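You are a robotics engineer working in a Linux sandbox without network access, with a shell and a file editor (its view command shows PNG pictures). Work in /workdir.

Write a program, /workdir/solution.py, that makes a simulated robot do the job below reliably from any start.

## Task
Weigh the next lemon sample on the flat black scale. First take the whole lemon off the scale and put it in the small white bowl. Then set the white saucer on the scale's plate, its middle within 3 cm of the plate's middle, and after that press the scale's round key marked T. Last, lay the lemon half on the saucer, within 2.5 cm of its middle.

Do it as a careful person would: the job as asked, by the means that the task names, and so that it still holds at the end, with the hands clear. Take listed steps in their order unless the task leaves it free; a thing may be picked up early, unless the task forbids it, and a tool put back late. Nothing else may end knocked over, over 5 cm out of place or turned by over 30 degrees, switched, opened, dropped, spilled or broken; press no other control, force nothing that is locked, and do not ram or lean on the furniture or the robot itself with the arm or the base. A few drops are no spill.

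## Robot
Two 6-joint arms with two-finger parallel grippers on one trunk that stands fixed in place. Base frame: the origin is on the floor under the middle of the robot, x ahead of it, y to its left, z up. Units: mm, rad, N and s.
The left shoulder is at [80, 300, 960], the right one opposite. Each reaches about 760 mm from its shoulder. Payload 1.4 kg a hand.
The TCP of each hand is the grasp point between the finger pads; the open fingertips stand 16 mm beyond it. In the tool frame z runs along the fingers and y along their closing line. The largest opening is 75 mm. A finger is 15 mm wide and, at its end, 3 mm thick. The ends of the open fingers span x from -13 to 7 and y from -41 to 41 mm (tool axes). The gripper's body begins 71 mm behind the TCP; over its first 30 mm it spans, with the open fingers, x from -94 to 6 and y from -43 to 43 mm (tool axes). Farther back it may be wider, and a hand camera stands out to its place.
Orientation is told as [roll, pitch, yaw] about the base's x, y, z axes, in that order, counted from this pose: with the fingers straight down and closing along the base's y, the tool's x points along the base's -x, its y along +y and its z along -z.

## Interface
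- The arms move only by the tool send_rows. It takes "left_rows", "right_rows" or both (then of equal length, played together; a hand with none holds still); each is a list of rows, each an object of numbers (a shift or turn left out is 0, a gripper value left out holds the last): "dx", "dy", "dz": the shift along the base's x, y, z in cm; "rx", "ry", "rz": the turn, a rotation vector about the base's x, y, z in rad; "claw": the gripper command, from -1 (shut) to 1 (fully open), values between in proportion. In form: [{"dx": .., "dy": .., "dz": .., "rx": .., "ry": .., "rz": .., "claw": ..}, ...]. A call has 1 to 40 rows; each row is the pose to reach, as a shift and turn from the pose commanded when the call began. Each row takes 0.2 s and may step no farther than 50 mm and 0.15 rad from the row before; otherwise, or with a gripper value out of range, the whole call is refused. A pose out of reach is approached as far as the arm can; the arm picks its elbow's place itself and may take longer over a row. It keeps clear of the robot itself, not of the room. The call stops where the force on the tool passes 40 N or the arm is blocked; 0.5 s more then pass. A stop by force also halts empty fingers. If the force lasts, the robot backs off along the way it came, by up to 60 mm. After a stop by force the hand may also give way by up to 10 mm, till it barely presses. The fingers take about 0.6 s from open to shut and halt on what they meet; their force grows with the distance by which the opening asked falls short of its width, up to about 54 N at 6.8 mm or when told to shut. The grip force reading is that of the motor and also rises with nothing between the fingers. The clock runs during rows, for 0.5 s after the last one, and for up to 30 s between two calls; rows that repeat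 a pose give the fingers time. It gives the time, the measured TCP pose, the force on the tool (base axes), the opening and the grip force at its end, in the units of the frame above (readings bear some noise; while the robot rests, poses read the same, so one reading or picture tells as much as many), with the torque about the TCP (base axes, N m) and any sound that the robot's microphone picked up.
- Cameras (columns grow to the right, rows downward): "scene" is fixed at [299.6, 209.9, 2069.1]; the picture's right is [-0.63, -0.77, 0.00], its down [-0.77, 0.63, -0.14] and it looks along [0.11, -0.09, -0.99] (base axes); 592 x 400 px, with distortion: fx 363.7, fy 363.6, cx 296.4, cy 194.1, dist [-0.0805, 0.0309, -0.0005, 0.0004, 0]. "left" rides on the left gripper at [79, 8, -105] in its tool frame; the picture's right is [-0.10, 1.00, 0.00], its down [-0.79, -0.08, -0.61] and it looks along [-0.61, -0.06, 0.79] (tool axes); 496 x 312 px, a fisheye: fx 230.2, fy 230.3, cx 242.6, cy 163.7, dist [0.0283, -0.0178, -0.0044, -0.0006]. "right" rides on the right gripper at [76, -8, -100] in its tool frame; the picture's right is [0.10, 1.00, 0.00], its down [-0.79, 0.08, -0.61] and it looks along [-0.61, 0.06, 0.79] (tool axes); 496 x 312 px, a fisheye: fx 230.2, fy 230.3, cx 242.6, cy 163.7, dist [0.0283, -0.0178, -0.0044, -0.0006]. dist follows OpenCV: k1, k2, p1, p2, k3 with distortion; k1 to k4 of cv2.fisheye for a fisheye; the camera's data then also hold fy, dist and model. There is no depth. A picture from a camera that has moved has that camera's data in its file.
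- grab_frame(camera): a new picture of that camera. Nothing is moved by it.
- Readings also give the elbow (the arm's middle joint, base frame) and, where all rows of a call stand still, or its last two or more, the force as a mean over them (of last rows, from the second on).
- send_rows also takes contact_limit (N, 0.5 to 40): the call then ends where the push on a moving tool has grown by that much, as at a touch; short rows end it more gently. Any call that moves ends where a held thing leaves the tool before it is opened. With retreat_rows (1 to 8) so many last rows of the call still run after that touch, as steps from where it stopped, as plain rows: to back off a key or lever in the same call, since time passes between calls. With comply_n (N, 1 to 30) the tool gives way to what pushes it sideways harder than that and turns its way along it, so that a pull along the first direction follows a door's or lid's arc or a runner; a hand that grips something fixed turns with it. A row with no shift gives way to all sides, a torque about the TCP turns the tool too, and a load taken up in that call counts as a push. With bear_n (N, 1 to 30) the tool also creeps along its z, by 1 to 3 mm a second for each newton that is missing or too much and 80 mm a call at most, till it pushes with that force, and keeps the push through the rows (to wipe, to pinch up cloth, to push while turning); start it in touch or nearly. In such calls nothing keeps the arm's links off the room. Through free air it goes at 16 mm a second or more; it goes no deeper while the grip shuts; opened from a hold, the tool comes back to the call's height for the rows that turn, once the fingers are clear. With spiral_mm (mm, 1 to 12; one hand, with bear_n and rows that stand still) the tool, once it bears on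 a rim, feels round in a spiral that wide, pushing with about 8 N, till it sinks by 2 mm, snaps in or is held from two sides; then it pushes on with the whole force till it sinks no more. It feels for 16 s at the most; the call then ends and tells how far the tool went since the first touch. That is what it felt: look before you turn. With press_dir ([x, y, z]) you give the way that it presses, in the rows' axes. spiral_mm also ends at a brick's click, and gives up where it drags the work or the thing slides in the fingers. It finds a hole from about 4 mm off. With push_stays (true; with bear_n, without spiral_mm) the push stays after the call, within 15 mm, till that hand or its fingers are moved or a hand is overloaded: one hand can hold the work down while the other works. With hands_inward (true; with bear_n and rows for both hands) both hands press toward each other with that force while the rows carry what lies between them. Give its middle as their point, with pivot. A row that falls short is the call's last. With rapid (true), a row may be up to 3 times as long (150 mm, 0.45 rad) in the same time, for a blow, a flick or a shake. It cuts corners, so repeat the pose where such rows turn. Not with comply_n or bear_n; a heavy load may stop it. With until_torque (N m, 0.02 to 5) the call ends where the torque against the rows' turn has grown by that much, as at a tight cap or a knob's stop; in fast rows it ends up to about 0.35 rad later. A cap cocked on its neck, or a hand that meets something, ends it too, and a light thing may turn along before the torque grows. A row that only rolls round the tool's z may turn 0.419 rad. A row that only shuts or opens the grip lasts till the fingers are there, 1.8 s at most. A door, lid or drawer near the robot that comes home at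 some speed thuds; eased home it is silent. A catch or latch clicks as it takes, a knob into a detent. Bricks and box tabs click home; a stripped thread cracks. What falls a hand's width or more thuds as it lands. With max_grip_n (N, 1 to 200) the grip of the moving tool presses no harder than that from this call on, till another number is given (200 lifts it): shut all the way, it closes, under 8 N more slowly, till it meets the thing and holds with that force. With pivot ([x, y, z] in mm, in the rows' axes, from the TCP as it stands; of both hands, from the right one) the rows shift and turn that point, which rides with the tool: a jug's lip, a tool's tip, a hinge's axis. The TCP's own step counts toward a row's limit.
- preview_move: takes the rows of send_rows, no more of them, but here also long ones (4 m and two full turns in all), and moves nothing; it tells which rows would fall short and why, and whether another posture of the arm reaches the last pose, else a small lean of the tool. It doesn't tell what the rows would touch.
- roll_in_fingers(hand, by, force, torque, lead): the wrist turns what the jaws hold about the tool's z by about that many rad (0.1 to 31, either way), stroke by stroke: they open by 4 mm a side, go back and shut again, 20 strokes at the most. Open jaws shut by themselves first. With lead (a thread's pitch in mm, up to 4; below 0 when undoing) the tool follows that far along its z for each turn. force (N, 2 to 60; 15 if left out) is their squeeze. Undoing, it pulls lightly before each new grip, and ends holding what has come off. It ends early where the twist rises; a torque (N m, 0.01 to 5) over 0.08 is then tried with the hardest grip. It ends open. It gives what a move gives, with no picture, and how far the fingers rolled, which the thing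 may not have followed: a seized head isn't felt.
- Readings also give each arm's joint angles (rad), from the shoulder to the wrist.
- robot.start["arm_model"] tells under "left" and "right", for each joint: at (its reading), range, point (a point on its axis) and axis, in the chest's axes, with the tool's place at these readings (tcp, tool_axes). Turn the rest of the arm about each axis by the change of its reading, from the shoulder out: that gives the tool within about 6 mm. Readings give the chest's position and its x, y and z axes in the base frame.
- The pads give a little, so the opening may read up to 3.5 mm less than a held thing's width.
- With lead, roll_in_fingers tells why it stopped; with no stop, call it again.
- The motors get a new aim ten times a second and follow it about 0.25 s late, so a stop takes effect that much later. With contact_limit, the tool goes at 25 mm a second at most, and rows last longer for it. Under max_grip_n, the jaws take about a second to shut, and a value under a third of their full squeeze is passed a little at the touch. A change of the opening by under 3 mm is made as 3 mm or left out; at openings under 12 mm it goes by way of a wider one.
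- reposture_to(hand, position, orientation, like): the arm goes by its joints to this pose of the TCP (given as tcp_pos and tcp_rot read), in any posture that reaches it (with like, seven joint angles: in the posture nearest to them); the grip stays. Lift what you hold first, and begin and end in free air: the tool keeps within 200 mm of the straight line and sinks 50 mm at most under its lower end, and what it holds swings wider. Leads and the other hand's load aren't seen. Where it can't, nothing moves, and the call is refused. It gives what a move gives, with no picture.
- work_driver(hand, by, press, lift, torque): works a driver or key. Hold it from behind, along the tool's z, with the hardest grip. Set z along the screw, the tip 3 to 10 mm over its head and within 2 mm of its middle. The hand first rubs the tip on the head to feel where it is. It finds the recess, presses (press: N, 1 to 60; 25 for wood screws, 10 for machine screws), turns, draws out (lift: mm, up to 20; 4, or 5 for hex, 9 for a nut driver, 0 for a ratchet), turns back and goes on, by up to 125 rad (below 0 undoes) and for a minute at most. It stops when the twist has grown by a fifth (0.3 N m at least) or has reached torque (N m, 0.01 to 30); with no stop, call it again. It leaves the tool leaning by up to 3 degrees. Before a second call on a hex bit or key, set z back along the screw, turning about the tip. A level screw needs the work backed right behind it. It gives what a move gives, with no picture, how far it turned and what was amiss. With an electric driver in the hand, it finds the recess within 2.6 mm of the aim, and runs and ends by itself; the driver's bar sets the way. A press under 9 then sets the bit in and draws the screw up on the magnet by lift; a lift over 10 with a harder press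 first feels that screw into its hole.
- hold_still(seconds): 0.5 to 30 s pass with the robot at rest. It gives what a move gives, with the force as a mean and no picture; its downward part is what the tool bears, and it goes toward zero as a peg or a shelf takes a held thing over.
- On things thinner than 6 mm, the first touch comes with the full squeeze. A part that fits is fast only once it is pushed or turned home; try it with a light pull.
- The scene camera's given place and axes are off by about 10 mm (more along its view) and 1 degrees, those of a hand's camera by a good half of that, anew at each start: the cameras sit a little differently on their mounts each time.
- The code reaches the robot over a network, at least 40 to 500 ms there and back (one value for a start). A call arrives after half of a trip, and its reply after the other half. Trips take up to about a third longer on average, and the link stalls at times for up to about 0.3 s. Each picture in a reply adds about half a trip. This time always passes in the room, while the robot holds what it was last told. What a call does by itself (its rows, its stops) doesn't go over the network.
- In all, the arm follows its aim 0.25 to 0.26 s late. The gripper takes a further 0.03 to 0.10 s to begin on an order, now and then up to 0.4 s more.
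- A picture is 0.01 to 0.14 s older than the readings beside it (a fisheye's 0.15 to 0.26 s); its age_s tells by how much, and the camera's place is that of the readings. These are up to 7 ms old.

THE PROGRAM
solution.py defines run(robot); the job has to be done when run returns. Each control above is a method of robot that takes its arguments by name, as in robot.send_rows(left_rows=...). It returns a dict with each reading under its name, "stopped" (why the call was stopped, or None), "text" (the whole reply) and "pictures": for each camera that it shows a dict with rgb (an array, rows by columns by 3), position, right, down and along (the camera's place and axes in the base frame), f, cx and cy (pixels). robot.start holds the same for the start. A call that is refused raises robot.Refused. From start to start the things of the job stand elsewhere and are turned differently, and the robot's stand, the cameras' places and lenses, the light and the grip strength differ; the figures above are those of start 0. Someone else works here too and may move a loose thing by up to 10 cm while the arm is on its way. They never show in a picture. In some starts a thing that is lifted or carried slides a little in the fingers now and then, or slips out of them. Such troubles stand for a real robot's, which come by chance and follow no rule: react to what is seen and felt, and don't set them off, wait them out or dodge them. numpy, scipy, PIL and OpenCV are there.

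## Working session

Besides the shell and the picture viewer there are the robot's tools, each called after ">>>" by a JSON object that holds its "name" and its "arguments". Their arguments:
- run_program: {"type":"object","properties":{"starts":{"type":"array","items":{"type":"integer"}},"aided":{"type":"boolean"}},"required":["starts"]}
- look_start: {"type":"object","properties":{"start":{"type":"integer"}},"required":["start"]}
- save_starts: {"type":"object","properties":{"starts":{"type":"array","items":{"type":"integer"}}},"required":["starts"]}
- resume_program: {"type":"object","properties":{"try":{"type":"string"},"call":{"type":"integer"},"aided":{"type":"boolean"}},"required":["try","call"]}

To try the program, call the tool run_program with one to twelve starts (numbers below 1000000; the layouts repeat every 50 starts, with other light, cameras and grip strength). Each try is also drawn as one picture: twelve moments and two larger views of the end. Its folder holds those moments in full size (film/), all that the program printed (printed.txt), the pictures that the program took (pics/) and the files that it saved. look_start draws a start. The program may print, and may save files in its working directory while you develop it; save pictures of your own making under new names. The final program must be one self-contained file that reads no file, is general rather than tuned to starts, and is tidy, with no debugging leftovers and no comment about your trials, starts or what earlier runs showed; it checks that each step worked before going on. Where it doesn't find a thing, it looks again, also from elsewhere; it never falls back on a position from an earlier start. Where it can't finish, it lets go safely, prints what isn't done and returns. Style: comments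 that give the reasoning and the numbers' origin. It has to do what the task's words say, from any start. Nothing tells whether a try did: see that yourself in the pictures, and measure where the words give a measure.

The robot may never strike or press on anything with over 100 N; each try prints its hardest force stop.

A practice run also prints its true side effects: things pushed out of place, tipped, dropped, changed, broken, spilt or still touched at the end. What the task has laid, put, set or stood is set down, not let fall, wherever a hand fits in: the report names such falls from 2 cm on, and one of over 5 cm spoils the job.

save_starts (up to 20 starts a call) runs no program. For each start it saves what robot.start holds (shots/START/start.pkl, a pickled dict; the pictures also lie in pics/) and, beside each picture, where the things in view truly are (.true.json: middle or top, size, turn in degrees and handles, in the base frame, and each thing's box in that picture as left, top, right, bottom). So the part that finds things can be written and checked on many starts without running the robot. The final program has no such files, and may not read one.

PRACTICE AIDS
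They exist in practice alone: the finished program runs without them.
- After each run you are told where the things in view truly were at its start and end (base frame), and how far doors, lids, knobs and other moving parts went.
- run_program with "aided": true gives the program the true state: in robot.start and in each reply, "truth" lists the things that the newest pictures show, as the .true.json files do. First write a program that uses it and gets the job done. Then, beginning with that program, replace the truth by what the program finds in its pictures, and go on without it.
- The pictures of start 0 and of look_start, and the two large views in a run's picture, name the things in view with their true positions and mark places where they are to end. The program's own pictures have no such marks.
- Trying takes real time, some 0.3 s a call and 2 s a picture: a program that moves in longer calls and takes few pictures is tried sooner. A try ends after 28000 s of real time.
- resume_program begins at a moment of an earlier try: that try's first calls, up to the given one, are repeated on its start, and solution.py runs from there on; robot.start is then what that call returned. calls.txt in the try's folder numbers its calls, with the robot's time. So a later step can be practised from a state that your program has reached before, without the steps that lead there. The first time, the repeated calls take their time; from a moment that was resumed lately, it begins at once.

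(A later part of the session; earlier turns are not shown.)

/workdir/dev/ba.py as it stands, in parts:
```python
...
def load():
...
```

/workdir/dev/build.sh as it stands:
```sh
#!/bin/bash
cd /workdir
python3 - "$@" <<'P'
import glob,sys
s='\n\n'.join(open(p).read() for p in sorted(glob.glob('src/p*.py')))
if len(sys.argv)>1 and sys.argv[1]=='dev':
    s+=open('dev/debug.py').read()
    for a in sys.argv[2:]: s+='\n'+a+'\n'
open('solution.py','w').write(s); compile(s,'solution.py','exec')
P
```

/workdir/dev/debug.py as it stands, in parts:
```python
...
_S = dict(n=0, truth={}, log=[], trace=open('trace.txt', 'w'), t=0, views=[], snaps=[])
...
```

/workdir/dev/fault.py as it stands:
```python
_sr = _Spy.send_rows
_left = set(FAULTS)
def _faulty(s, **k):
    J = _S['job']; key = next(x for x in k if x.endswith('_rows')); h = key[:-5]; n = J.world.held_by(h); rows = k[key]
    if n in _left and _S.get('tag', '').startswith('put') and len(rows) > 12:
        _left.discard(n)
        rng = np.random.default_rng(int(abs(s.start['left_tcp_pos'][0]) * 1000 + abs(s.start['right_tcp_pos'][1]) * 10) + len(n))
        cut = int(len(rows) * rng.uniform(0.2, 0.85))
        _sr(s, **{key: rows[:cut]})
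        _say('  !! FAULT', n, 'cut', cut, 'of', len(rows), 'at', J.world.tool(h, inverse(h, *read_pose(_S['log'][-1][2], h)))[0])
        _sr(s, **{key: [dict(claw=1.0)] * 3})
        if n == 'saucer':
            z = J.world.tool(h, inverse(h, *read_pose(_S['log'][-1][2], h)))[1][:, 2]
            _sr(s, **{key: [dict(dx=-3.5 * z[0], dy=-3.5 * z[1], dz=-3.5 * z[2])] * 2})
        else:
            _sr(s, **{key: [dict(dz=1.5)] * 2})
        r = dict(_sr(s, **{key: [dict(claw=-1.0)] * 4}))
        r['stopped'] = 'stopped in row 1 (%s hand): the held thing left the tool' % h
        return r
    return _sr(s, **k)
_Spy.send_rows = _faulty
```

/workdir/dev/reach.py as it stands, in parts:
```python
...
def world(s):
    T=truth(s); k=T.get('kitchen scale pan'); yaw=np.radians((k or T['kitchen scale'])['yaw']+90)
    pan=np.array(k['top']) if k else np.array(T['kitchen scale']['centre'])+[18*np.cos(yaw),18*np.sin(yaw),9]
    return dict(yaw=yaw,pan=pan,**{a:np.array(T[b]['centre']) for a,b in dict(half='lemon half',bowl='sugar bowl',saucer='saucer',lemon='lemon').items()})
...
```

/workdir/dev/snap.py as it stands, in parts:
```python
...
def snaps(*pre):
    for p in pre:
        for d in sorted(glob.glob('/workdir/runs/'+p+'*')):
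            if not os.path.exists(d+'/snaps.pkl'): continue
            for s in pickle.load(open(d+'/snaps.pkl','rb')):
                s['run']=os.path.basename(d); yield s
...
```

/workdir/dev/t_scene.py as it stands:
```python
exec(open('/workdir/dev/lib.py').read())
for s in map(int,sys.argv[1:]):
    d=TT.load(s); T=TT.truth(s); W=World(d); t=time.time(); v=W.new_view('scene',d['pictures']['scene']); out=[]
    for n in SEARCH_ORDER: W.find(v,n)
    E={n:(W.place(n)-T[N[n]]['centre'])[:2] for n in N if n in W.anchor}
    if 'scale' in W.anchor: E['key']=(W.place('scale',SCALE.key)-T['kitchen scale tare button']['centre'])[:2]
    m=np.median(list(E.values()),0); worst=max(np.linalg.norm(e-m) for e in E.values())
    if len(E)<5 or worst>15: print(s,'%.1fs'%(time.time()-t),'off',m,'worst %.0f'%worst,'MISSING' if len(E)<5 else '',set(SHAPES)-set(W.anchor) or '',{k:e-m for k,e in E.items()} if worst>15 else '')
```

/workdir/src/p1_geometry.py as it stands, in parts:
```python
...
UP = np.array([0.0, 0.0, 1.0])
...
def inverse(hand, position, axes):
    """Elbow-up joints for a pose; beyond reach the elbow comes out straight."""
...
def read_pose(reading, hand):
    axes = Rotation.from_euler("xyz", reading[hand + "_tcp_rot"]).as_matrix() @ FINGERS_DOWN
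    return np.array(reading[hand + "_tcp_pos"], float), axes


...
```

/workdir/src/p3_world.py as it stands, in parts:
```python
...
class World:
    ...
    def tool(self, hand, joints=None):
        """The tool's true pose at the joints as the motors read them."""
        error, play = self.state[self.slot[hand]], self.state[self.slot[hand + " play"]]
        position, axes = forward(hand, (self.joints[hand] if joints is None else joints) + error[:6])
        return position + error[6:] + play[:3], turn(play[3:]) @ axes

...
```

```bash
cd /workdir && (python3 dev/t_scene.py $(seq 0 24) > /tmp/a.txt & python3 dev/t_scene.py $(seq 25 49) > /tmp/b.txt; wait); cat /tmp/a.txt /tmp/b.txt; python3 - <<'E'
s=open('dev/fault.py').read()
s=s.replace("""        _sr(s, **{key: [dict(claw=1.0)] * 3})
""","""        if n == 'half' and FLIP:
            y = J.world.tool(h, inverse(h, *read_pose(_S['log'][-1][2], h)))[1][:, 1]
            z = np.cross(y, UP); w = y * np.sign(np.cross(y, -UP) @ J.world.tool(h)[1][:, 2])
            _sr(s, **{key: [dict(dz=3.0 * i / 6, rx=float(-w[0] * FLIP * i / 6), ry=float(-w[1] * FLIP * i / 6), rz=float(-w[2] * FLIP * i / 6)) for i in range(1, 7)]})
        _sr(s, **{key: [dict(claw=1.0)] * 3})
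""")
open('dev/fault.py','w').write(s)
E
dev/build.sh dev "MOST_ROUNDS = 16" "FLIP = 0.8" "FAULTS = ('half',)" "$(cat dev/fault.py)" && echo ok
```

```text
10 3.7s off [-11.9  -4.8] worst 5 MISSING {'scale'} 
24 4.4s off [ 2.9 16.6] worst 6 MISSING {'scale'} 
27 3.6s off [ 5.1 -2.9] worst 3 MISSING {'scale'} 
ok
```

>>> {"name": "run_program", "arguments": {"starts": [3,4,7,10,12,16], "aided": true}}

```text
start 3: the program ran to its end; ended at 251 s after 116 calls; force stops 0; side effects: none; picture: runs/021_start3/film.png
truly, at the start (base frame, mm): lemon middle [646.0, 14.0, 966.0]; sugar bowl middle [674.0, -332.0, 941.0], turned -39.0 degrees; saucer middle [553.0, 300.0, 930.0], turned 71.0 degrees; kitchen scale pan top [648.0, 23.0, 938.0], turned -90.0 degrees; kitchen scale tare button middle [544.0, -32.0, 939.0], slid to -0.0 (shut 0.0, open 2.0); lemon half middle [590.0, -170.0, 939.0], turned 44.0 degrees; blender start key middle [666.0, 380.0, 982.0], slid to -0.0 (shut 0.0, open 4.0); soy drink carton middle [572.0, 249.0, 602.0], turned -90.0 degrees; oat drink carton middle [570.0, 361.0, 602.0], turned -91.0 degrees; cold brew bottle middle [572.0, -324.0, 573.0], turned -89.0 degrees; milk fridge door middle [460.0, 248.0, 490.0], turned to 0.0 degrees (shut 0.0, open 100.0); kitchen scale middle [630.0, 23.0, 929.0], turned -90.0 degrees; cold brew bottle middle [572.0, -231.0, 573.0], turned -93.0 degrees; bottle fridge door middle [460.0, -372.0, 490.0], turned to 0.0 degrees (shut 0.0, open 100.0); whole milk carton middle [572.0, 137.0, 602.0], turned -89.0 degrees; whole milk carton middle [573.0, 473.0, 602.0], turned -90.0 degrees
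truly, at the end (base frame, mm): lemon middle [668.0, -331.0, 953.0]; sugar bowl middle [672.0, -334.0, 941.0], turned -37.0 degrees; saucer middle [647.0, 21.0, 948.0], turned 47.0 degrees; kitchen scale pan top [648.0, 23.0, 938.0], turned -90.0 degrees; kitchen scale tare button middle [544.0, -32.0, 939.0], slid to -0.0 (shut 0.0, open 2.0); lemon half middle [646.0, 21.0, 963.0], turned 107.0 degrees; blender start key middle [666.0, 380.0, 982.0], slid to -0.0 (shut 0.0, open 4.0)
truly, parts that move: kitchen scale tare button slides from 0 (shut) to 2 (open) mm: -0 at the start, -0 to 1.3 on the way, -0 at the end; blender start key slides from 0 (shut) to 4 (open) mm: -0 at the start, -0 to -0 on the way, -0 at the end; milk fridge door turns from 0 (shut) to 100 (open) degrees: 0 at the start, 0 to 0 on the way, 0 at the end; bottle fridge door turns from 0 (shut) to 100 (open) degrees: 0 at the start, 0 to 0 on the way, 0 at the end; blender sound hood turns from 0 (shut) to 95 (open) degrees: -0 at the start, -0 to -0 on the way, -0 at the end
Setback: the right arm was stopped: stopped in row 1 (right hand): the held thing left the tool.

start 4: the program ran to its end; ended at 258 s after 121 calls; force stops 0; side effects: none; picture: runs/021_start4/film.png
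truly, at the start (base frame, mm): lemon middle [655.0, -109.0, 966.0]; sugar bowl middle [660.0, -280.0, 941.0], turned 175.0 degrees; saucer middle [541.0, 202.0, 930.0], turned -84.0 degrees; kitchen scale pan top [657.0, -100.0, 938.0], turned -90.0 degrees; kitchen scale tare button middle [553.0, -155.0, 939.0], slid to -0.0 (shut 0.0, open 2.0); lemon half middle [496.0, -338.0, 939.0], turned 105.0 degrees; blender start key middle [616.0, 330.0, 982.0], slid to -0.0 (shut 0.0, open 4.0); oat drink carton middle [520.0, 311.0, 602.0], turned -91.0 degrees; soy drink carton middle [522.0, 199.0, 602.0], turned -90.0 degrees; whole milk carton middle [523.0, 423.0, 602.0], turned -90.0 degrees; kitchen scale middle [639.0, -100.0, 929.0], turned -90.0 degrees; cold brew bottle middle [522.0, -281.0, 573.0], turned -93.0 degrees; cold brew bottle middle [522.0, -374.0, 573.0], turned -89.0 degrees; cold brew bottle middle [521.0, -188.0, 573.0], turned -89.0 degrees; milk fridge door middle [410.0, 198.0, 490.0], turned to 0.0 degrees (shut 0.0, open 100.0); whole milk carton middle [522.0, 87.0, 602.0], turned -89.0 degrees
truly, at the end (base frame, mm): lemon middle [657.0, -282.0, 952.0]; sugar bowl middle [658.0, -281.0, 941.0], turned 174.0 degrees; saucer middle [661.0, -93.0, 948.0], turned -100.0 degrees; kitchen scale pan top [657.0, -100.0, 938.0], turned -90.0 degrees; kitchen scale tare button middle [553.0, -155.0, 939.0], slid to -0.0 (shut 0.0, open 2.0); lemon half middle [658.0, -91.0, 963.0], turned 125.0 degrees; blender start key middle [616.0, 330.0, 982.0], slid to -0.0 (shut 0.0, open 4.0); kitchen scale middle [639.0, -100.0, 929.0], turned -90.0 degrees
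truly, parts that move: kitchen scale tare button slides from 0 (shut) to 2 (open) mm: -0 at the start, -0 to 2 on the way, -0 at the end; blender start key slides from 0 (shut) to 4 (open) mm: -0 at the start, -0 to -0 on the way, -0 at the end; milk fridge door turns from 0 (shut) to 100 (open) degrees: 0 at the start, 0 to 0 on the way, 0 at the end; bottle fridge door turns from 0 (shut) to 100 (open) degrees: 0 at the start, 0 to 0 on the way, 0 at the end; blender sound hood turns from 0 (shut) to 95 (open) degrees: -0 at the start, -0 to -0 on the way, -0 at the end
Setback: the right arm was stopped: stopped in row 1 (right hand): the held thing left the tool.

start 7: the program ran to its end; ended at 257 s after 123 calls; force stops 0; side effects: none; picture: runs/021_start7/film.png
truly, at the start (base frame, mm): lemon middle [538.0, 41.0, 966.0]; sugar bowl middle [538.0, -281.0, 941.0], turned 106.0 degrees; saucer middle [463.0, 251.0, 930.0], turned -168.0 degrees; kitchen scale pan top [540.0, 50.0, 938.0], turned -90.0 degrees; kitchen scale tare button middle [436.0, -5.0, 939.0], slid to -0.0 (shut 0.0, open 2.0); lemon half middle [455.0, -116.0, 939.0], turned 24.0 degrees; kitchen scale middle [522.0, 50.0, 929.0], turned -90.0 degrees; whole milk carton middle [522.0, 237.0, 602.0], turned -89.0 degrees; soy drink carton middle [522.0, 349.0, 602.0], turned -90.0 degrees; oat drink carton middle [520.0, 126.0, 602.0], turned -91.0 degrees; cold brew bottle middle [523.0, -316.0, 573.0], turned -91.0 degrees; cold brew bottle middle [522.0, -224.0, 573.0], turned -89.0 degrees; blender start key middle [616.0, 480.0, 982.0], slid to -0.0 (shut 0.0, open 4.0); bottle fridge door middle [410.0, -272.0, 490.0], turned to 0.0 degrees (shut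 0.0, open 100.0); cold brew bottle middle [523.0, -410.0, 573.0], turned -89.0 degrees; milk fridge door middle [410.0, 348.0, 490.0], turned to 0.0 degrees (shut 0.0, open 100.0)
truly, at the end (base frame, mm): lemon middle [533.0, -284.0, 953.0]; sugar bowl middle [538.0, -281.0, 941.0], turned 106.0 degrees; saucer middle [545.0, 71.0, 948.0], turned -180.0 degrees; kitchen scale pan top [540.0, 50.0, 938.0], turned -90.0 degrees; kitchen scale tare button middle [436.0, -5.0, 939.0], slid to -0.0 (shut 0.0, open 2.0); lemon half middle [544.0, 74.0, 963.0], turned 17.0 degrees; kitchen scale middle [522.0, 50.0, 929.0], turned -90.0 degrees; blender start key middle [616.0, 480.0, 982.0], slid to -0.0 (shut 0.0, open 4.0)
truly, parts that move: kitchen scale tare button slides from 0 (shut) to 2 (open) mm: -0 at the start, -0 to 2 on the way, -0 at the end; blender start key slides from 0 (shut) to 4 (open) mm: -0 at the start, -0 to -0 on the way, -0 at the end; bottle fridge door turns from 0 (shut) to 100 (open) degrees: 0 at the start, 0 to 0 on the way, 0 at the end; milk fridge door turns from 0 (shut) to 100 (open) degrees: 0 at the start, 0 to 0 on the way, 0 at the end; kettle lid turns from 0 (shut) to 82 (open) degrees: -0 at the start, -0 to -0 on the way, -0 at the end
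Setback: the right arm was stopped: stopped in row 1 (right hand): the held thing left the tool.

start 10: the program ran to its end; ended at 283 s after 126 calls; force stops 0; side effects: none; picture: runs/021_start10/film.png
truly, at the start (base frame, mm): lemon middle [530.0, 41.0, 966.0]; sugar bowl middle [552.0, -301.0, 941.0], turned -104.0 degrees; saucer middle [529.0, 257.0, 930.0], turned -11.0 degrees; kitchen scale pan top [532.0, 50.0, 938.0], turned -90.0 degrees; kitchen scale tare button middle [428.0, -5.0, 939.0], slid to -0.0 (shut 0.0, open 2.0); lemon half middle [488.0, -141.0, 939.0], turned -55.0 degrees; kitchen scale middle [514.0, 50.0, 929.0], turned -90.0 degrees; blender start key middle [616.0, 480.0, 982.0], slid to -0.0 (shut 0.0, open 4.0); soy drink carton middle [522.0, 349.0, 602.0], turned -90.0 degrees; whole milk carton middle [522.0, 237.0, 602.0], turned -89.0 degrees; cold brew bottle middle [523.0, -316.0, 573.0], turned -91.0 degrees; oat drink carton middle [520.0, 461.0, 602.0], turned -91.0 degrees; cold brew bottle middle [522.0, -224.0, 573.0], turned -89.0 degrees; oat drink carton middle [520.0, 126.0, 602.0], turned -91.0 degrees; bottle fridge door middle [410.0, -272.0, 490.0], turned to 0.0 degrees (shut 0.0, open 100.0); cold brew bottle middle [523.0, -410.0, 573.0], turned -89.0 degrees
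truly, at the end (base frame, mm): lemon middle [545.0, -304.0, 953.0]; sugar bowl middle [551.0, -304.0, 941.0], turned -103.0 degrees; saucer middle [534.0, 49.0, 948.0], turned -30.0 degrees; kitchen scale pan top [532.0, 50.0, 938.0], turned -90.0 degrees; kitchen scale tare button middle [428.0, -5.0, 939.0], slid to -0.0 (shut 0.0, open 2.0); lemon half middle [529.0, 48.0, 963.0], turned -54.0 degrees; kitchen scale middle [514.0, 50.0, 929.0], turned -90.0 degrees; blender start key middle [616.0, 480.0, 982.0], slid to -0.0 (shut 0.0, open 4.0)
truly, parts that move: kitchen scale tare button slides from 0 (shut) to 2 (open) mm: -0 at the start, -0 to 1.6 on the way, -0 at the end; blender start key slides from 0 (shut) to 4 (open) mm: -0 at the start, -0 to -0 on the way, -0 at the end; bottle fridge door turns from 0 (shut) to 100 (open) degrees: 0 at the start, 0 to 0 on the way, 0 at the end; kettle lid turns from 0 (shut) to 82 (open) degrees: -0 at the start, -0 to -0 on the way, -0 at the end; kettle switch turns from 0 (shut) to 14 (open) degrees: 0 at the start, 0 to 0 on the way, 0 at the end; blender sound hood turns from 0 (shut) to 95 (open) degrees: -0 at the start, -0 to -0 on the way, -0 at the end
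Setback: the saucer is not as it was.
Setback: the right arm was stopped: stopped in row 1 (right hand): the held thing left the tool.

start 12: the program ran to its end; ended at 338 s after 137 calls; force stops 0; side effects: none; picture: runs/021_start12/film.png
truly, at the start (base frame, mm): lemon middle [554.0, -9.0, 966.0]; sugar bowl middle [653.0, -347.0, 941.0], turned 124.0 degrees; saucer middle [483.0, 358.0, 930.0], turned 39.0 degrees; kitchen scale pan top [556.0, 0.0, 938.0], turned -90.0 degrees; kitchen scale tare button middle [452.0, -55.0, 939.0], slid to -0.0 (shut 0.0, open 2.0); lemon half middle [489.0, -240.0, 939.0], turned -104.0 degrees; blender start key middle [616.0, 430.0, 982.0], slid to -0.0 (shut 0.0, open 4.0); soy drink carton middle [522.0, 299.0, 602.0], turned -90.0 degrees; kitchen scale middle [538.0, 0.0, 929.0], turned -90.0 degrees; oat drink carton middle [520.0, 411.0, 602.0], turned -91.0 degrees; whole milk carton middle [522.0, 187.0, 602.0], turned -89.0 degrees; cold brew bottle middle [522.0, -274.0, 573.0], turned -89.0 degrees; cold brew bottle middle [523.0, -366.0, 573.0], turned -91.0 degrees; milk fridge door middle [410.0, 298.0, 490.0], turned to 0.0 degrees (shut 0.0, open 100.0); bottle fridge door middle [410.0, -322.0, 490.0], turned to 0.0 degrees (shut 0.0, open 100.0); cold brew bottle middle [522.0, -181.0, 573.0], turned -93.0 degrees
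truly, at the end (base frame, mm): lemon middle [645.0, -350.0, 953.0]; sugar bowl middle [649.0, -351.0, 941.0], turned 130.0 degrees; saucer middle [556.0, 3.0, 948.0], turned 12.0 degrees; kitchen scale pan top [556.0, 0.0, 938.0], turned -90.0 degrees; kitchen scale tare button middle [452.0, -55.0, 939.0], slid to -0.0 (shut 0.0, open 2.0); lemon half middle [552.0, 8.0, 963.0], turned -110.0 degrees; blender start key middle [616.0, 430.0, 982.0], slid to -0.0 (shut 0.0, open 4.0); kitchen scale middle [538.0, 0.0, 929.0], turned -90.0 degrees
truly, parts that move: kitchen scale tare button slides from 0 (shut) to 2 (open) mm: -0 at the start, -0 to 0.9 on the way, -0 at the end; blender start key slides from 0 (shut) to 4 (open) mm: -0 at the start, -0 to -0 on the way, -0 at the end; milk fridge door turns from 0 (shut) to 100 (open) degrees: 0 at the start, 0 to 0 on the way, 0 at the end; bottle fridge door turns from 0 (shut) to 100 (open) degrees: 0 at the start, 0 to 0 on the way, 0 at the end; kettle lid turns from 0 (shut) to 82 (open) degrees: -0 at the start, -0 to -0 on the way, -0 at the end; kettle switch turns from 0 (shut) to 14 (open) degrees: 0 at the start, 0 to 0 on the way, 0 at the end
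Setback: the right arm was stopped: stopped in row 1 (right hand): the held thing left the tool.
Setback: the half is not as it was.
Setback: the half is not as it was.
Setback: the half is not as it was.
Setback: the left arm was stopped: stopped in row 12 (left hand): the held thing left the tool; the commanded pose is now the measured one.

start 16: the program ran to its end; ended at 263 s after 124 calls; force stops 1, the hardest at 40 N; side effects: none; picture: runs/021_start16/film.png
truly, at the start (base frame, mm): lemon middle [555.0, -9.0, 966.0]; sugar bowl middle [559.0, -283.0, 941.0], turned -19.0 degrees; saucer middle [534.0, 358.0, 930.0], turned -129.0 degrees; kitchen scale pan top [557.0, 0.0, 938.0], turned -90.0 degrees; kitchen scale tare button middle [453.0, -55.0, 939.0], slid to -0.0 (shut 0.0, open 2.0); lemon half middle [604.0, -176.0, 939.0], turned 93.0 degrees; blender start key middle [616.0, 430.0, 982.0], slid to -0.0 (shut 0.0, open 4.0); soy drink carton middle [522.0, 299.0, 602.0], turned -90.0 degrees; kitchen scale middle [539.0, 0.0, 929.0], turned -90.0 degrees; oat drink carton middle [520.0, 411.0, 602.0], turned -91.0 degrees; whole milk carton middle [522.0, 187.0, 602.0], turned -89.0 degrees; cold brew bottle middle [522.0, -274.0, 573.0], turned -89.0 degrees; cold brew bottle middle [523.0, -366.0, 573.0], turned -91.0 degrees; bottle fridge door middle [410.0, -322.0, 490.0], turned to 0.0 degrees (shut 0.0, open 100.0); milk fridge door middle [410.0, 298.0, 490.0], turned to 0.0 degrees (shut 0.0, open 100.0); cold brew bottle middle [522.0, -181.0, 573.0], turned -93.0 degrees
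truly, at the end (base frame, mm): lemon middle [553.0, -284.0, 953.0]; sugar bowl middle [559.0, -283.0, 941.0], turned -19.0 degrees; saucer middle [558.0, -3.0, 948.0], turned -159.0 degrees; kitchen scale pan top [557.0, 0.0, 938.0], turned -90.0 degrees; kitchen scale tare button middle [453.0, -55.0, 939.0], slid to -0.0 (shut 0.0, open 2.0); lemon half middle [555.0, -5.0, 963.0], turned 95.0 degrees; blender start key middle [616.0, 430.0, 982.0], slid to -0.0 (shut 0.0, open 4.0); kitchen scale middle [539.0, 0.0, 929.0], turned -90.0 degrees
truly, parts that move: kitchen scale tare button slides from 0 (shut) to 2 (open) mm: -0 at the start, -0 to 2 on the way, -0 at the end; blender start key slides from 0 (shut) to 4 (open) mm: -0 at the start, -0 to -0 on the way, -0 at the end; bottle fridge door turns from 0 (shut) to 100 (open) degrees: 0 at the start, 0 to 0 on the way, 0 at the end; milk fridge door turns from 0 (shut) to 100 (open) degrees: 0 at the start, 0 to 0 on the way, 0 at the end; blender sound hood turns from 0 (shut) to 95 (open) degrees: -0 at the start, -0 to -0 on the way, -0 at the end
Setback: the right arm was stopped: stopped in row 1 (right hand): the held thing left the tool.
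```

```bash
cd /workdir && grep -n -B3 -A3 "force on" runs/021_start16/trace.txt | cut -c1-220; echo; awk '/PUT .* SAUCER/{p=1} p' runs/021_start7/trace.txt | cut -c1-230 | head -75
```

```text
123-[198.3]   !! FAULT half cut 5 of 17 at [ 586.5 -138.2  981.9]
124-[199.5]   !! None ["right hand out of reach, approached as far as the arm can: row 3 (row 3: the arm can't take that pose from this posture; short by 7.0 mm and 0.175 rad)"]
125-[201.8]   !! None ["right hand out of reach, approached as far as the arm can: row 1 (row 1: the arm can't take that pose from this posture; short by 12.0 mm and 0.0 rad)"]
126:[203.9]   !! stopped in row 1 (right hand): the force on the tool passed its limit at 40 N (the readings are from after the stop); the commanded pose is now the measured one ['stopped in row 1 (right hand): the force
127-[203.9] SETBACK the right arm was stopped: stopped in row 1 (right hand): the held thing left the tool
128-[203.9] RECOVER  
129-[206.7]   fingers right 75.0 -> 74.8 force 0.1

[114.4] PUT LEFT SAUCER 
[114.4]   plan put c0.1 [478.3  64.4 959.3] tilt66 side3 roll-91 spare261 
[118.9]   travel left [478.3  64.4 981.3] err [ 1.1 -0.1  0.3]
[118.9]   view 18 left bowl:h lemon:h half:h saucer:s(73,100)[ 4.3 -7.9  1.3] scale:s(100,100)[ 5.3 -8.8  0. ]
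[118.9]      in hand saucer [ -1.1 -10.3  73.2] axis [ -0.8 -92.6 -37.7] tilt 1.8
[118.9]   plan put c0.1 [478.1  65.1 957.8] tilt67 side3 roll-91 spare264 
[120.8]   glide left [478.1  65.1 979.8] err [-0.1 -0.3  1. ] [0.  0.4 0.1] F [0.8, 0.5, 0.5]
[120.8]   view 19 left bowl:h lemon:h half:h saucer:s(73,100)[ 4.2 -8.3  0.8] scale:s(100,100)[ 5.4 -8.7  0. ]
[120.8]      in hand saucer [ -0.9 -10.1  73. ] axis [ -1.1 -92.7 -37.6] tilt 1.5
[120.8]   plan put c0.1 [478.4  65.5 958. ] tilt67 side3 roll-91 spare264 
[122.8]   glide left [478.4  65.5 968. ] err [0.1 0.7 1.2] [ 0.  -0.5 -0.2] F [0.6, -0.7, -0.4]
[122.8]   view 20 left bowl:h lemon:h half:h saucer:s(73,100)[ 4.6 -7.4  1.4] scale:s(100,100)[ 5.9 -7.9  0. ]
[122.8]      in hand saucer [ -1.  -10.2  72.9] axis [ -1.  -92.6 -37.7] tilt 0.5
[122.8]   plan put c0.1 [478.9  66.4 957.8] tilt67 side2 roll-91 spare264 
[122.8] LET_GO LEFT SAUCER 
[126.8]   fingers left 18 -> 17.8 force 0.1
[129.9]   glide left [425.9  85.8 980.5] err [ 1.7 -0.7  3.6] [-0.  -0.6  0.3] F [4.4, -0.3, -0.9]
[137.0]   travel left [ 260.  300. 1040.] err [ 0.7 -0.4 -2.3]
[137.0] SURVEY  
[137.0]   view 21 scene saucer:s(100,100)[ 4.  -8.8  0. ] bowl:s(88,100)[ 4.4 -7.7  0.3] lemon:s(100,100)[ 4.9 -7.8 -2.9] half:s(100,100)[ 4.5 -7.7 -0.5] scale:s(100,100)[ 4.8 -8.3  0.1]
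[137.0] TARE  
[142.8]   travel right [ 441.2  -13.  1002.9] err [ 1.4 -3.5 -0.3]
[142.8]   view 22 right saucer:s(75,100)[ 4.  -8.6  0.1] bowl:h lemon:h half:s(52,100)[ 4.4 -7.4 -0.5] scale:s(100,100)[ 4.4 -8.2  0. ]
[142.8]      width 48.0
[144.9]   glide right [440.8 -12.9 982.8] err [ 0.3 -0.3 -0.6] [-0.2 -0.1  0. ] F [0.0, -0.5, 0.5]
[144.9]   view 23 right saucer:s(62,100)[ 4.  -8.6  0.1] bowl:h lemon:h half:s(45,100)[ 4.4 -7.3 -0.4] scale:s(100,100)[ 4.4 -8.3 -0. ]
[144.9]      width 48.0
[148.7]   glide right [440.8 -12.9 965.8] err [ 0.3 -0.7  0. ] [-0.1  0.1  0.3] F [-0.3, 0.7, -1.4]
[151.3]   !! None ['heard: click']
[151.3]   pressed F [4.3, 2.4, 4.3] tip-key [-0.6  1.1 -1.8]
[155.7]   text width 29.0
[155.7]   view 24 right scale:s(100,100)[ 5.  -8.7 -0. ]
[155.7]      width 29.0
[161.3]   travel right [ 260. -300. 1040.] err [-0.1  0.6  5.3]
[161.3] SURVEY  
[161.3]   view 25 scene saucer:s(100,100)[ 3.9 -8.5  0.2] bowl:s(88,100)[ 4.3 -7.   0.4] lemon:s(100,100)[ 4.9 -7.8 -4.4] half:s(100,100)[ 4.3 -7.2 -0.4] scale:s(100,100)[ 4.6 -8.3 -0. ]
[161.3] PICK RIGHT HALF c0.3 [ 494.6 -186.7  940.2] tilt42 side-2 roll-1 spare150
[165.8]   travel right [ 436.3 -201.9 1007. ] err [ 1.2  1.2 -0.9]
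[165.8]   view 26 right saucer:s(100,100)[ 3.9 -8.7  0.1] bowl:s(80,100)[ 4.2 -7.5 -0.7] lemon:s(45,100)[ 4.5 -6.7 -1.8] scale:s(100,100)[ 4.8 -8.4 -0. ] half:s(100,100)[ 3.6 -7.6 -0.4]
[168.6]   glide right [ 464.7 -194.7  973.7] err [-1.   0.2 -0.5] [0.  0.1 0.3] F [0.4, 1.7, 2.0]
[168.6]   view 27 right saucer:s(96,96)[ 3.9 -8.7 -0. ] bowl:s(70,69)[ 4.2 -7.6 -0.8] lemon:s(43,100)[ 4.6 -6.9 -2.2] scale:s(100,100)[ 4.9 -8.5 -0. ] half:s(100,100)[ 2.9 -8.4 -0.3]
[171.0]   glide right [ 481.5 -190.9  953.6] err [-2.  -0.2  0.1] [ 0.1  0.4 -0. ] F [-3.8, -0.3, -0.6]
[171.0]   view 28 right saucer:s(93,98)[ 3.9 -8.7 -0. ] bowl:s(62,83)[ 4.3 -7.6 -0.8] lemon:s(41,96)[ 4.6 -6.9 -2.2] scale:s(100,93)[ 4.9 -8.5 -0. ] half:s(100,100)[ 2.4 -8.2 -0.3]
[173.2]   glide right [ 492.7 -187.7  940.3] err [ 1.2 -0.1 -0.5] [-0.1 -0.1 -0.1] F [-3.3, -1.4, -0.2]
[173.2]   view 29 right saucer:s(93,96)[ 4.  -8.7 -0. ] bowl:M(55,48)[ 4.3 -7.6 -0.6] lemon:s(41,96)[ 4.5 -6.9 -1.9] scale:s(89,100)[ 4.9 -8.6 -0. ] half:s(100,100)[ 2.7 -8.4 -0.3]
[176.2]   fingers right 0 -> 50.2 force 16.4
[180.0]   glide right [ 496.4 -187.3  969.2] err [0.3 0.2 1.4] [ 0.3 -0.1 -0.2] F [-1.6, -0.5, -1.6]
[180.0]   view 30 right saucer:s(100,100)[ 4.  -8.7 -0. ] bowl:s(73,83)[ 4.4 -7.7 -0.7] lemon:s(43,100)[ 4.5 -7.  -1.9] scale:s(93,98)[ 4.9 -8.6 -0. ] half:s(77,100)[ 5.6 -7.2 -1.2]
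[180.0]      in hand half [-2.3  0.3  6.5] axis [-64.2  -0.7 -76.7] tilt 2.6
[180.0] PUT RIGHT HALF 
[180.0]   plan put c0.6 [539.6  38.2 968.4] tilt45 side-7 roll5 spare25 
[181.7]   !! FAULT half cut 4 of 22 at [ 500.8 -163.1  973.5]
[183.1]   !! None ['right hand out of reach, approached as far as the arm can: row 4 (row 4: joint 4 at its end (1 is at the shoulder); short by 3.0 mm and 0.07 rad)']
[185.3]   !! None ['right hand out of reach, approached as far as the arm can: row 1 (row 1: joint 4 at its end (1 is at the shoulder); short by 13.0 mm and 0.0 rad)']
[191.1] SETBACK the right arm was stopped: stopped in row 1 (right hand): the held thing left the tool
[191.1] RECOVER  
[194.0]   fingers right 75.0 -> 75.1 force 0.1
[196.8]   glide right [ 489.3 -163.8 1036.2] err [ 1.7  0.2 -3.9] [-0.   0.3 -0.3] F [0.1, -0.2, -1.2]
[201.6]   travel right [ 260. -300. 1040.] err [ 1.1 -0.   9.4]
[201.6] SURVEY  
[201.6]   view 31 scene saucer:s(100,100)[ 4.2 -8.7 -0. ] bowl:s(88,100)[ 4.5 -7.4 -0.7] lemon:s(100,98)[ 4.6 -6.8 -1.9] half:s(100,100)[ 4.5 -7.5 -0.5] scale:s(100,100)[ 4.9 -8.4 -0. ]
[201.6] PICK LEFT HALF c0.8 [ 498.2 -155.2  939.5] tilt48 side5 roll-6 spare21
[208.8]   travel left [ 445.9 -113.6  999.7] err [-1.2  0.5  0.6]
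[208.8]   view 32 left saucer:s(46,100)[ 4.3 -8.8 -0.1] bowl:M(68,58)[ 4.3 -7.4 -0.8] lemon:h(23,85) scale:h half:s(100,100)[ 3.7 -7.  -0.4]
[211.6]   glide left [ 471.4 -134.   969.8] err [ 1.3 -0.9  1.1] [-0.2 -0.4 -0.3] F [-5.6, 5.2, -2.0]
[211.6]   view 33 left saucer:h bowl:U(55,32)[ 4.3 -7.3 -0.9] lemon:h(20,91) scale:h half:s(100,100)[ 4.2 -5.9 -0.4]
[214.1]   glide left [ 487.6 -145.4  951.7] err [-1.6  1.2 -1.4] [0.4 0.2 0. ] F [-5.6, 5.5, -1.5]
[214.1]   view 34 left saucer:h bowl:M(46,38)[ 4.3 -7.3 -0.8] lemon:h scale:h half:s(100,96)[ 4.3 -5.7 -0.4]
[220.4]   glide left [ 498.2 -153.6  939.7] err [-0.6  1.5 -0.9] [0.1 0.3 0.5] F [-4.1, 5.0, -2.2]
[220.4]   view 35 left saucer:h bowl:h(23,46) lemon:h scale:h half:s(100,93)[ 4.9 -6.5 -0.4]
[224.8]   glide left [ 498.8 -154.3  939.7] err [ 0.   1.3 -1.1] [0.3 0.1 0.1] F [-4.5, 4.2, -1.2]
[228.0]   fingers left 0 -> 52.4 force 16.6
[235.2]   glide left [ 499.1 -153.6  964.6] err [0.6 1.  7. ] [-0.5 -0.5  0.6] F [-1.4, 1.8, -0.8]
[235.2]   view 36 left saucer:h bowl:h(25,43) lemon:h(23,100) scale:h half:s(75,88)[ 6.7 -8.3 -2.1]
[235.2]      in hand half [-7.1 -1.   6.7] axis [-75.3  -1.  -65.8] tilt 1.5
```

```bash
cd /workdir && awk '/FAULT/{p=1} p' runs/021_start12/trace.txt | cut -c1-230 | grep -vE "glide|travel" | head -70;  python3 - <<'E'
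import pickle,glob
for d in sorted(glob.glob('/workdir/runs/021*')):
    s=pickle.load(open(d+'/snaps.pkl','rb'))
    last=None
    for x in s:
        t=x['truth'].get('lemon half')
        if t and (x['tag'].startswith(('survey'))):
            k=(tuple(t['centre']),t.get('tilt'),t['yaw'])
            if k!=last: print(d[-12:],x['i'],x['tag'],k)
            last=k
E
```

```text
[212.2]   !! FAULT half cut 11 of 22 at [523.2 -93.8 983.6]
[213.7]   !! None ['right hand out of reach, approached as far as the arm can: row 4 (row 4: joint 4 at its end (1 is at the shoulder); short by 6.0 mm and 0.14 rad)']
[216.0]   !! None ['right hand out of reach, approached as far as the arm can: row 1 (row 1: joint 4 at its end (1 is at the shoulder); short by 12.0 mm and 0.0 rad)']
[221.9] SETBACK the right arm was stopped: stopped in row 1 (right hand): the held thing left the tool
[221.9] RECOVER  
[229.6] SURVEY  
[229.6]   view 32 scene saucer:s(100,100)[1.8 2.  0.1] bowl:s(86,100)[1.6 8.6 0.7] lemon:s(100,100)[ 2.6  7.4 -3.1] half:s(68,100)[ 4.3  9.9 -2.4] scale:s(100,100)[ 3.2  1.9 -0. ]
[229.6] PICK RIGHT HALF c0.5 [528.5 -98.7 953.5] tilt39 side35 roll-60 spare26
[237.5]   view 33 right saucer:s(88,100)[1.9 2.2 0.1] bowl:h lemon:h scale:U(80,53)[ 3.2  2.1 -0. ] half:s(100,66)[3.1 7.5 2.1]
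[240.7]   view 34 right saucer:s(57,100)[1.9 2.3 0.1] bowl:h lemon:h scale:s(41,96)[ 3.1  2.1 -0. ] half:s(100,73)[2.6 6.7 2.3]
[243.4]   view 35 right saucer:s(52,97)[2.  2.3 0.1] bowl:h lemon:h scale:s(32,100)[3.  2.1 0. ] half:s(100,64)[3.  6.8 2.1]
[250.6]   search right half False 
[250.6]   view 36 right saucer:s(32,94)[2.  2.3 0.1] bowl:h lemon:h scale:h half:M(100,20)[2.9 6.8 2. ]
[250.6] SETBACK the half is not as it was
[250.6]   view 37 scene half:h
[250.6] RECOVER  
[262.8]   fingers right 75.0 -> 74.9 force 0.0
[272.9] SURVEY  
[272.9]   view 38 scene saucer:s(100,100)[1.9 2.4 0.1] bowl:s(88,100)[1.7 8.9 0.7] lemon:s(100,100)[ 2.7  7.7 -3.1] half:s(70,100)[2.9 7.4 2. ] scale:s(100,100)[3.1 2.1 0. ]
[272.9] PICK RIGHT HALF c0.6 [ 524.  -100.1  956.4] tilt54 side30 roll-15 spare128
[279.3]   search right half True [521.7 -97.5 942.7]
[279.3] SETBACK the half is not as it was
[279.3]   view 39 right saucer:s(80,100)[1.8 2.4 0.1] bowl:h lemon:h scale:s(100,100)[3.1 2.1 0. ] half:s(100,77)[ -3.3   5.5 -11.3]
[279.3] RECOVER  
[288.9] SURVEY  
[288.9]   view 40 scene saucer:s(100,100)[1.7 2.3 0.1] bowl:s(86,100)[1.6 8.8 0.8] lemon:s(100,100)[ 2.4  7.6 -3.1] half:s(79,73)[  3.1  11.8 -13.1] scale:s(100,100)[3.  1.9 0. ]
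[288.9] PICK RIGHT HALF c1.0 [523.6 -98.7 954.3] tilt27 side17 roll-21 spare22
[294.6]   search right half True [523.7 -95.5 959.7]
[294.6] SETBACK the half is not as it was
[294.6]   view 41 right saucer:s(80,100)[1.7 2.3 0.1] bowl:h lemon:h scale:s(100,100)[2.7 2.  0. ] half:s(100,86)[-1.3  7.5  5.7]
[294.6] RECOVER  
[300.5] SURVEY  
[300.5]   view 42 scene saucer:s(100,100)[1.6 2.2 0.1] bowl:s(86,100)[1.5 8.8 0.8] lemon:s(100,100)[ 2.4  7.5 -3.1] half:s(70,100)[0.8 9.1 3.8] scale:s(100,100)[2.9 1.9 0. ]
[300.5] PICK LEFT HALF c1.4 [523.1 -88.3 959.5] tilt42 side-13 roll33 spare18
[309.6]   view 43 left saucer:s(52,100)[1.9 2.3 0. ] bowl:s(43,71)[1.2 8.6 0.7] lemon:s(34,89)[ 2.5  7.6 -2.6] scale:s(54,100)[2.6 1.5 0. ] half:s(66,84)[0.7 9.3 3.7]
[312.9]   view 44 left saucer:s(48,93)[ 2.   2.4 -0. ] bowl:h(45,60) lemon:s(41,96)[ 2.5  7.6 -2.4] scale:s(54,100)[2.5 1.3 0. ] half:s(61,79)[0.6 9.8 3.4]
[315.5]   view 45 left saucer:s(43,83)[ 2.   2.4 -0. ] bowl:h(48,59) lemon:s(38,100)[ 2.5  7.6 -2.4] scale:s(46,100)[2.4 1.2 0. ] half:s(59,79)[ 0.7 10.3  3.4]
[317.9]   view 46 left saucer:s(38,81)[ 2.1  2.5 -0. ] bowl:h(29,44) lemon:s(36,95)[ 2.6  7.6 -2.4] scale:s(45,100)[2.3 1.2 0. ] half:s(55,71)[ 0.8 10.7  3.3]
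[321.1]   fingers left 0 -> 51.2 force 16.1
[325.3]   view 47 left saucer:s(39,82)[ 2.   2.5 -0. ] bowl:h lemon:h scale:h half:U(73,20)[ 3.1 11.5  4.2]
[325.3]      in hand half [-3.1  0.2  4.9] axis [-69.2   2.3 -72.1] tilt 15.0
[325.3] PUT LEFT HALF 
[325.3]   plan put c0.2 [553.5   5.9 965.1] tilt45 side-22 roll18 spare41 
[330.4]   !! stopped in row 12 (left hand): the held thing left the tool; the commanded pose is now the measured one ['stopped in row 12 (left hand): the held thing left the tool; the commanded pose is now the measured one']
[330.4] SETBACK the left arm was stopped: stopped in row 12 (left hand): the held thing left the tool; the commanded pose is now the measured one
[330.4] RECOVER  
[337.8] SURVEY  
[337.8]   view 48 scene saucer:s(100,100)[ 1.1  1.3 -0. ] bowl:s(89,100)[1.4 8.2 0.8] lemon:s(100,100)[ 2.5  7.3 -2.3] half:s(100,100)[ 0.8  0.9 -2. ] scale:s(100,100)[2.8 1.3 0. ]
/021_start10 3 survey  ((488.0, -141.0, 939.0), 0, -55.0)
/021_start10 35 survey  ((512.0, -66.0, 939.0), 0, -48.0)
/021_start10 44 survey  ((529.0, 48.0, 963.0), 0, -54.0)
/021_start12 3 survey  ((489.0, -240.0, 939.0), 0, -104.0)
/021_start12 32 survey  ((525.0, -103.0, 954.0), 44, -90.0)
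/021_start12 48 survey  ((552.0, 8.0, 963.0), 0, -110.0)
/021_start16 3 survey  ((604.0, -176.0, 939.0), 0, 93.0)
/021_start16 31 survey  ((568.0, -137.0, 939.0), 0, 97.0)
/021_start16 40 survey  ((555.0, -5.0, 963.0), 0, 95.0)
s/021_start3 3 survey  ((590.0, -170.0, 939.0), 0, 44.0)
s/021_start3 31 survey  ((594.0, -142.0, 939.0), 0, 36.0)
s/021_start3 40 survey  ((646.0, 21.0, 963.0), 0, 107.0)
s/021_start4 3 survey  ((496.0, -338.0, 939.0), 0, 105.0)
s/021_start4 31 survey  ((647.0, -133.0, 969.0), 12, 119.0)
s/021_start4 40 survey  ((658.0, -91.0, 963.0), 0, 125.0)
s/021_start7 3 survey  ((455.0, -116.0, 939.0), 0, 24.0)
s/021_start7 12 survey  ((496.0, -178.0, 939.0), 0, 22.0)
s/021_start7 31 survey  ((499.0, -152.0, 939.0), 0, 21.0)
s/021_start7 40 survey  ((544.0, 74.0, 963.0), 0, 17.0)
```

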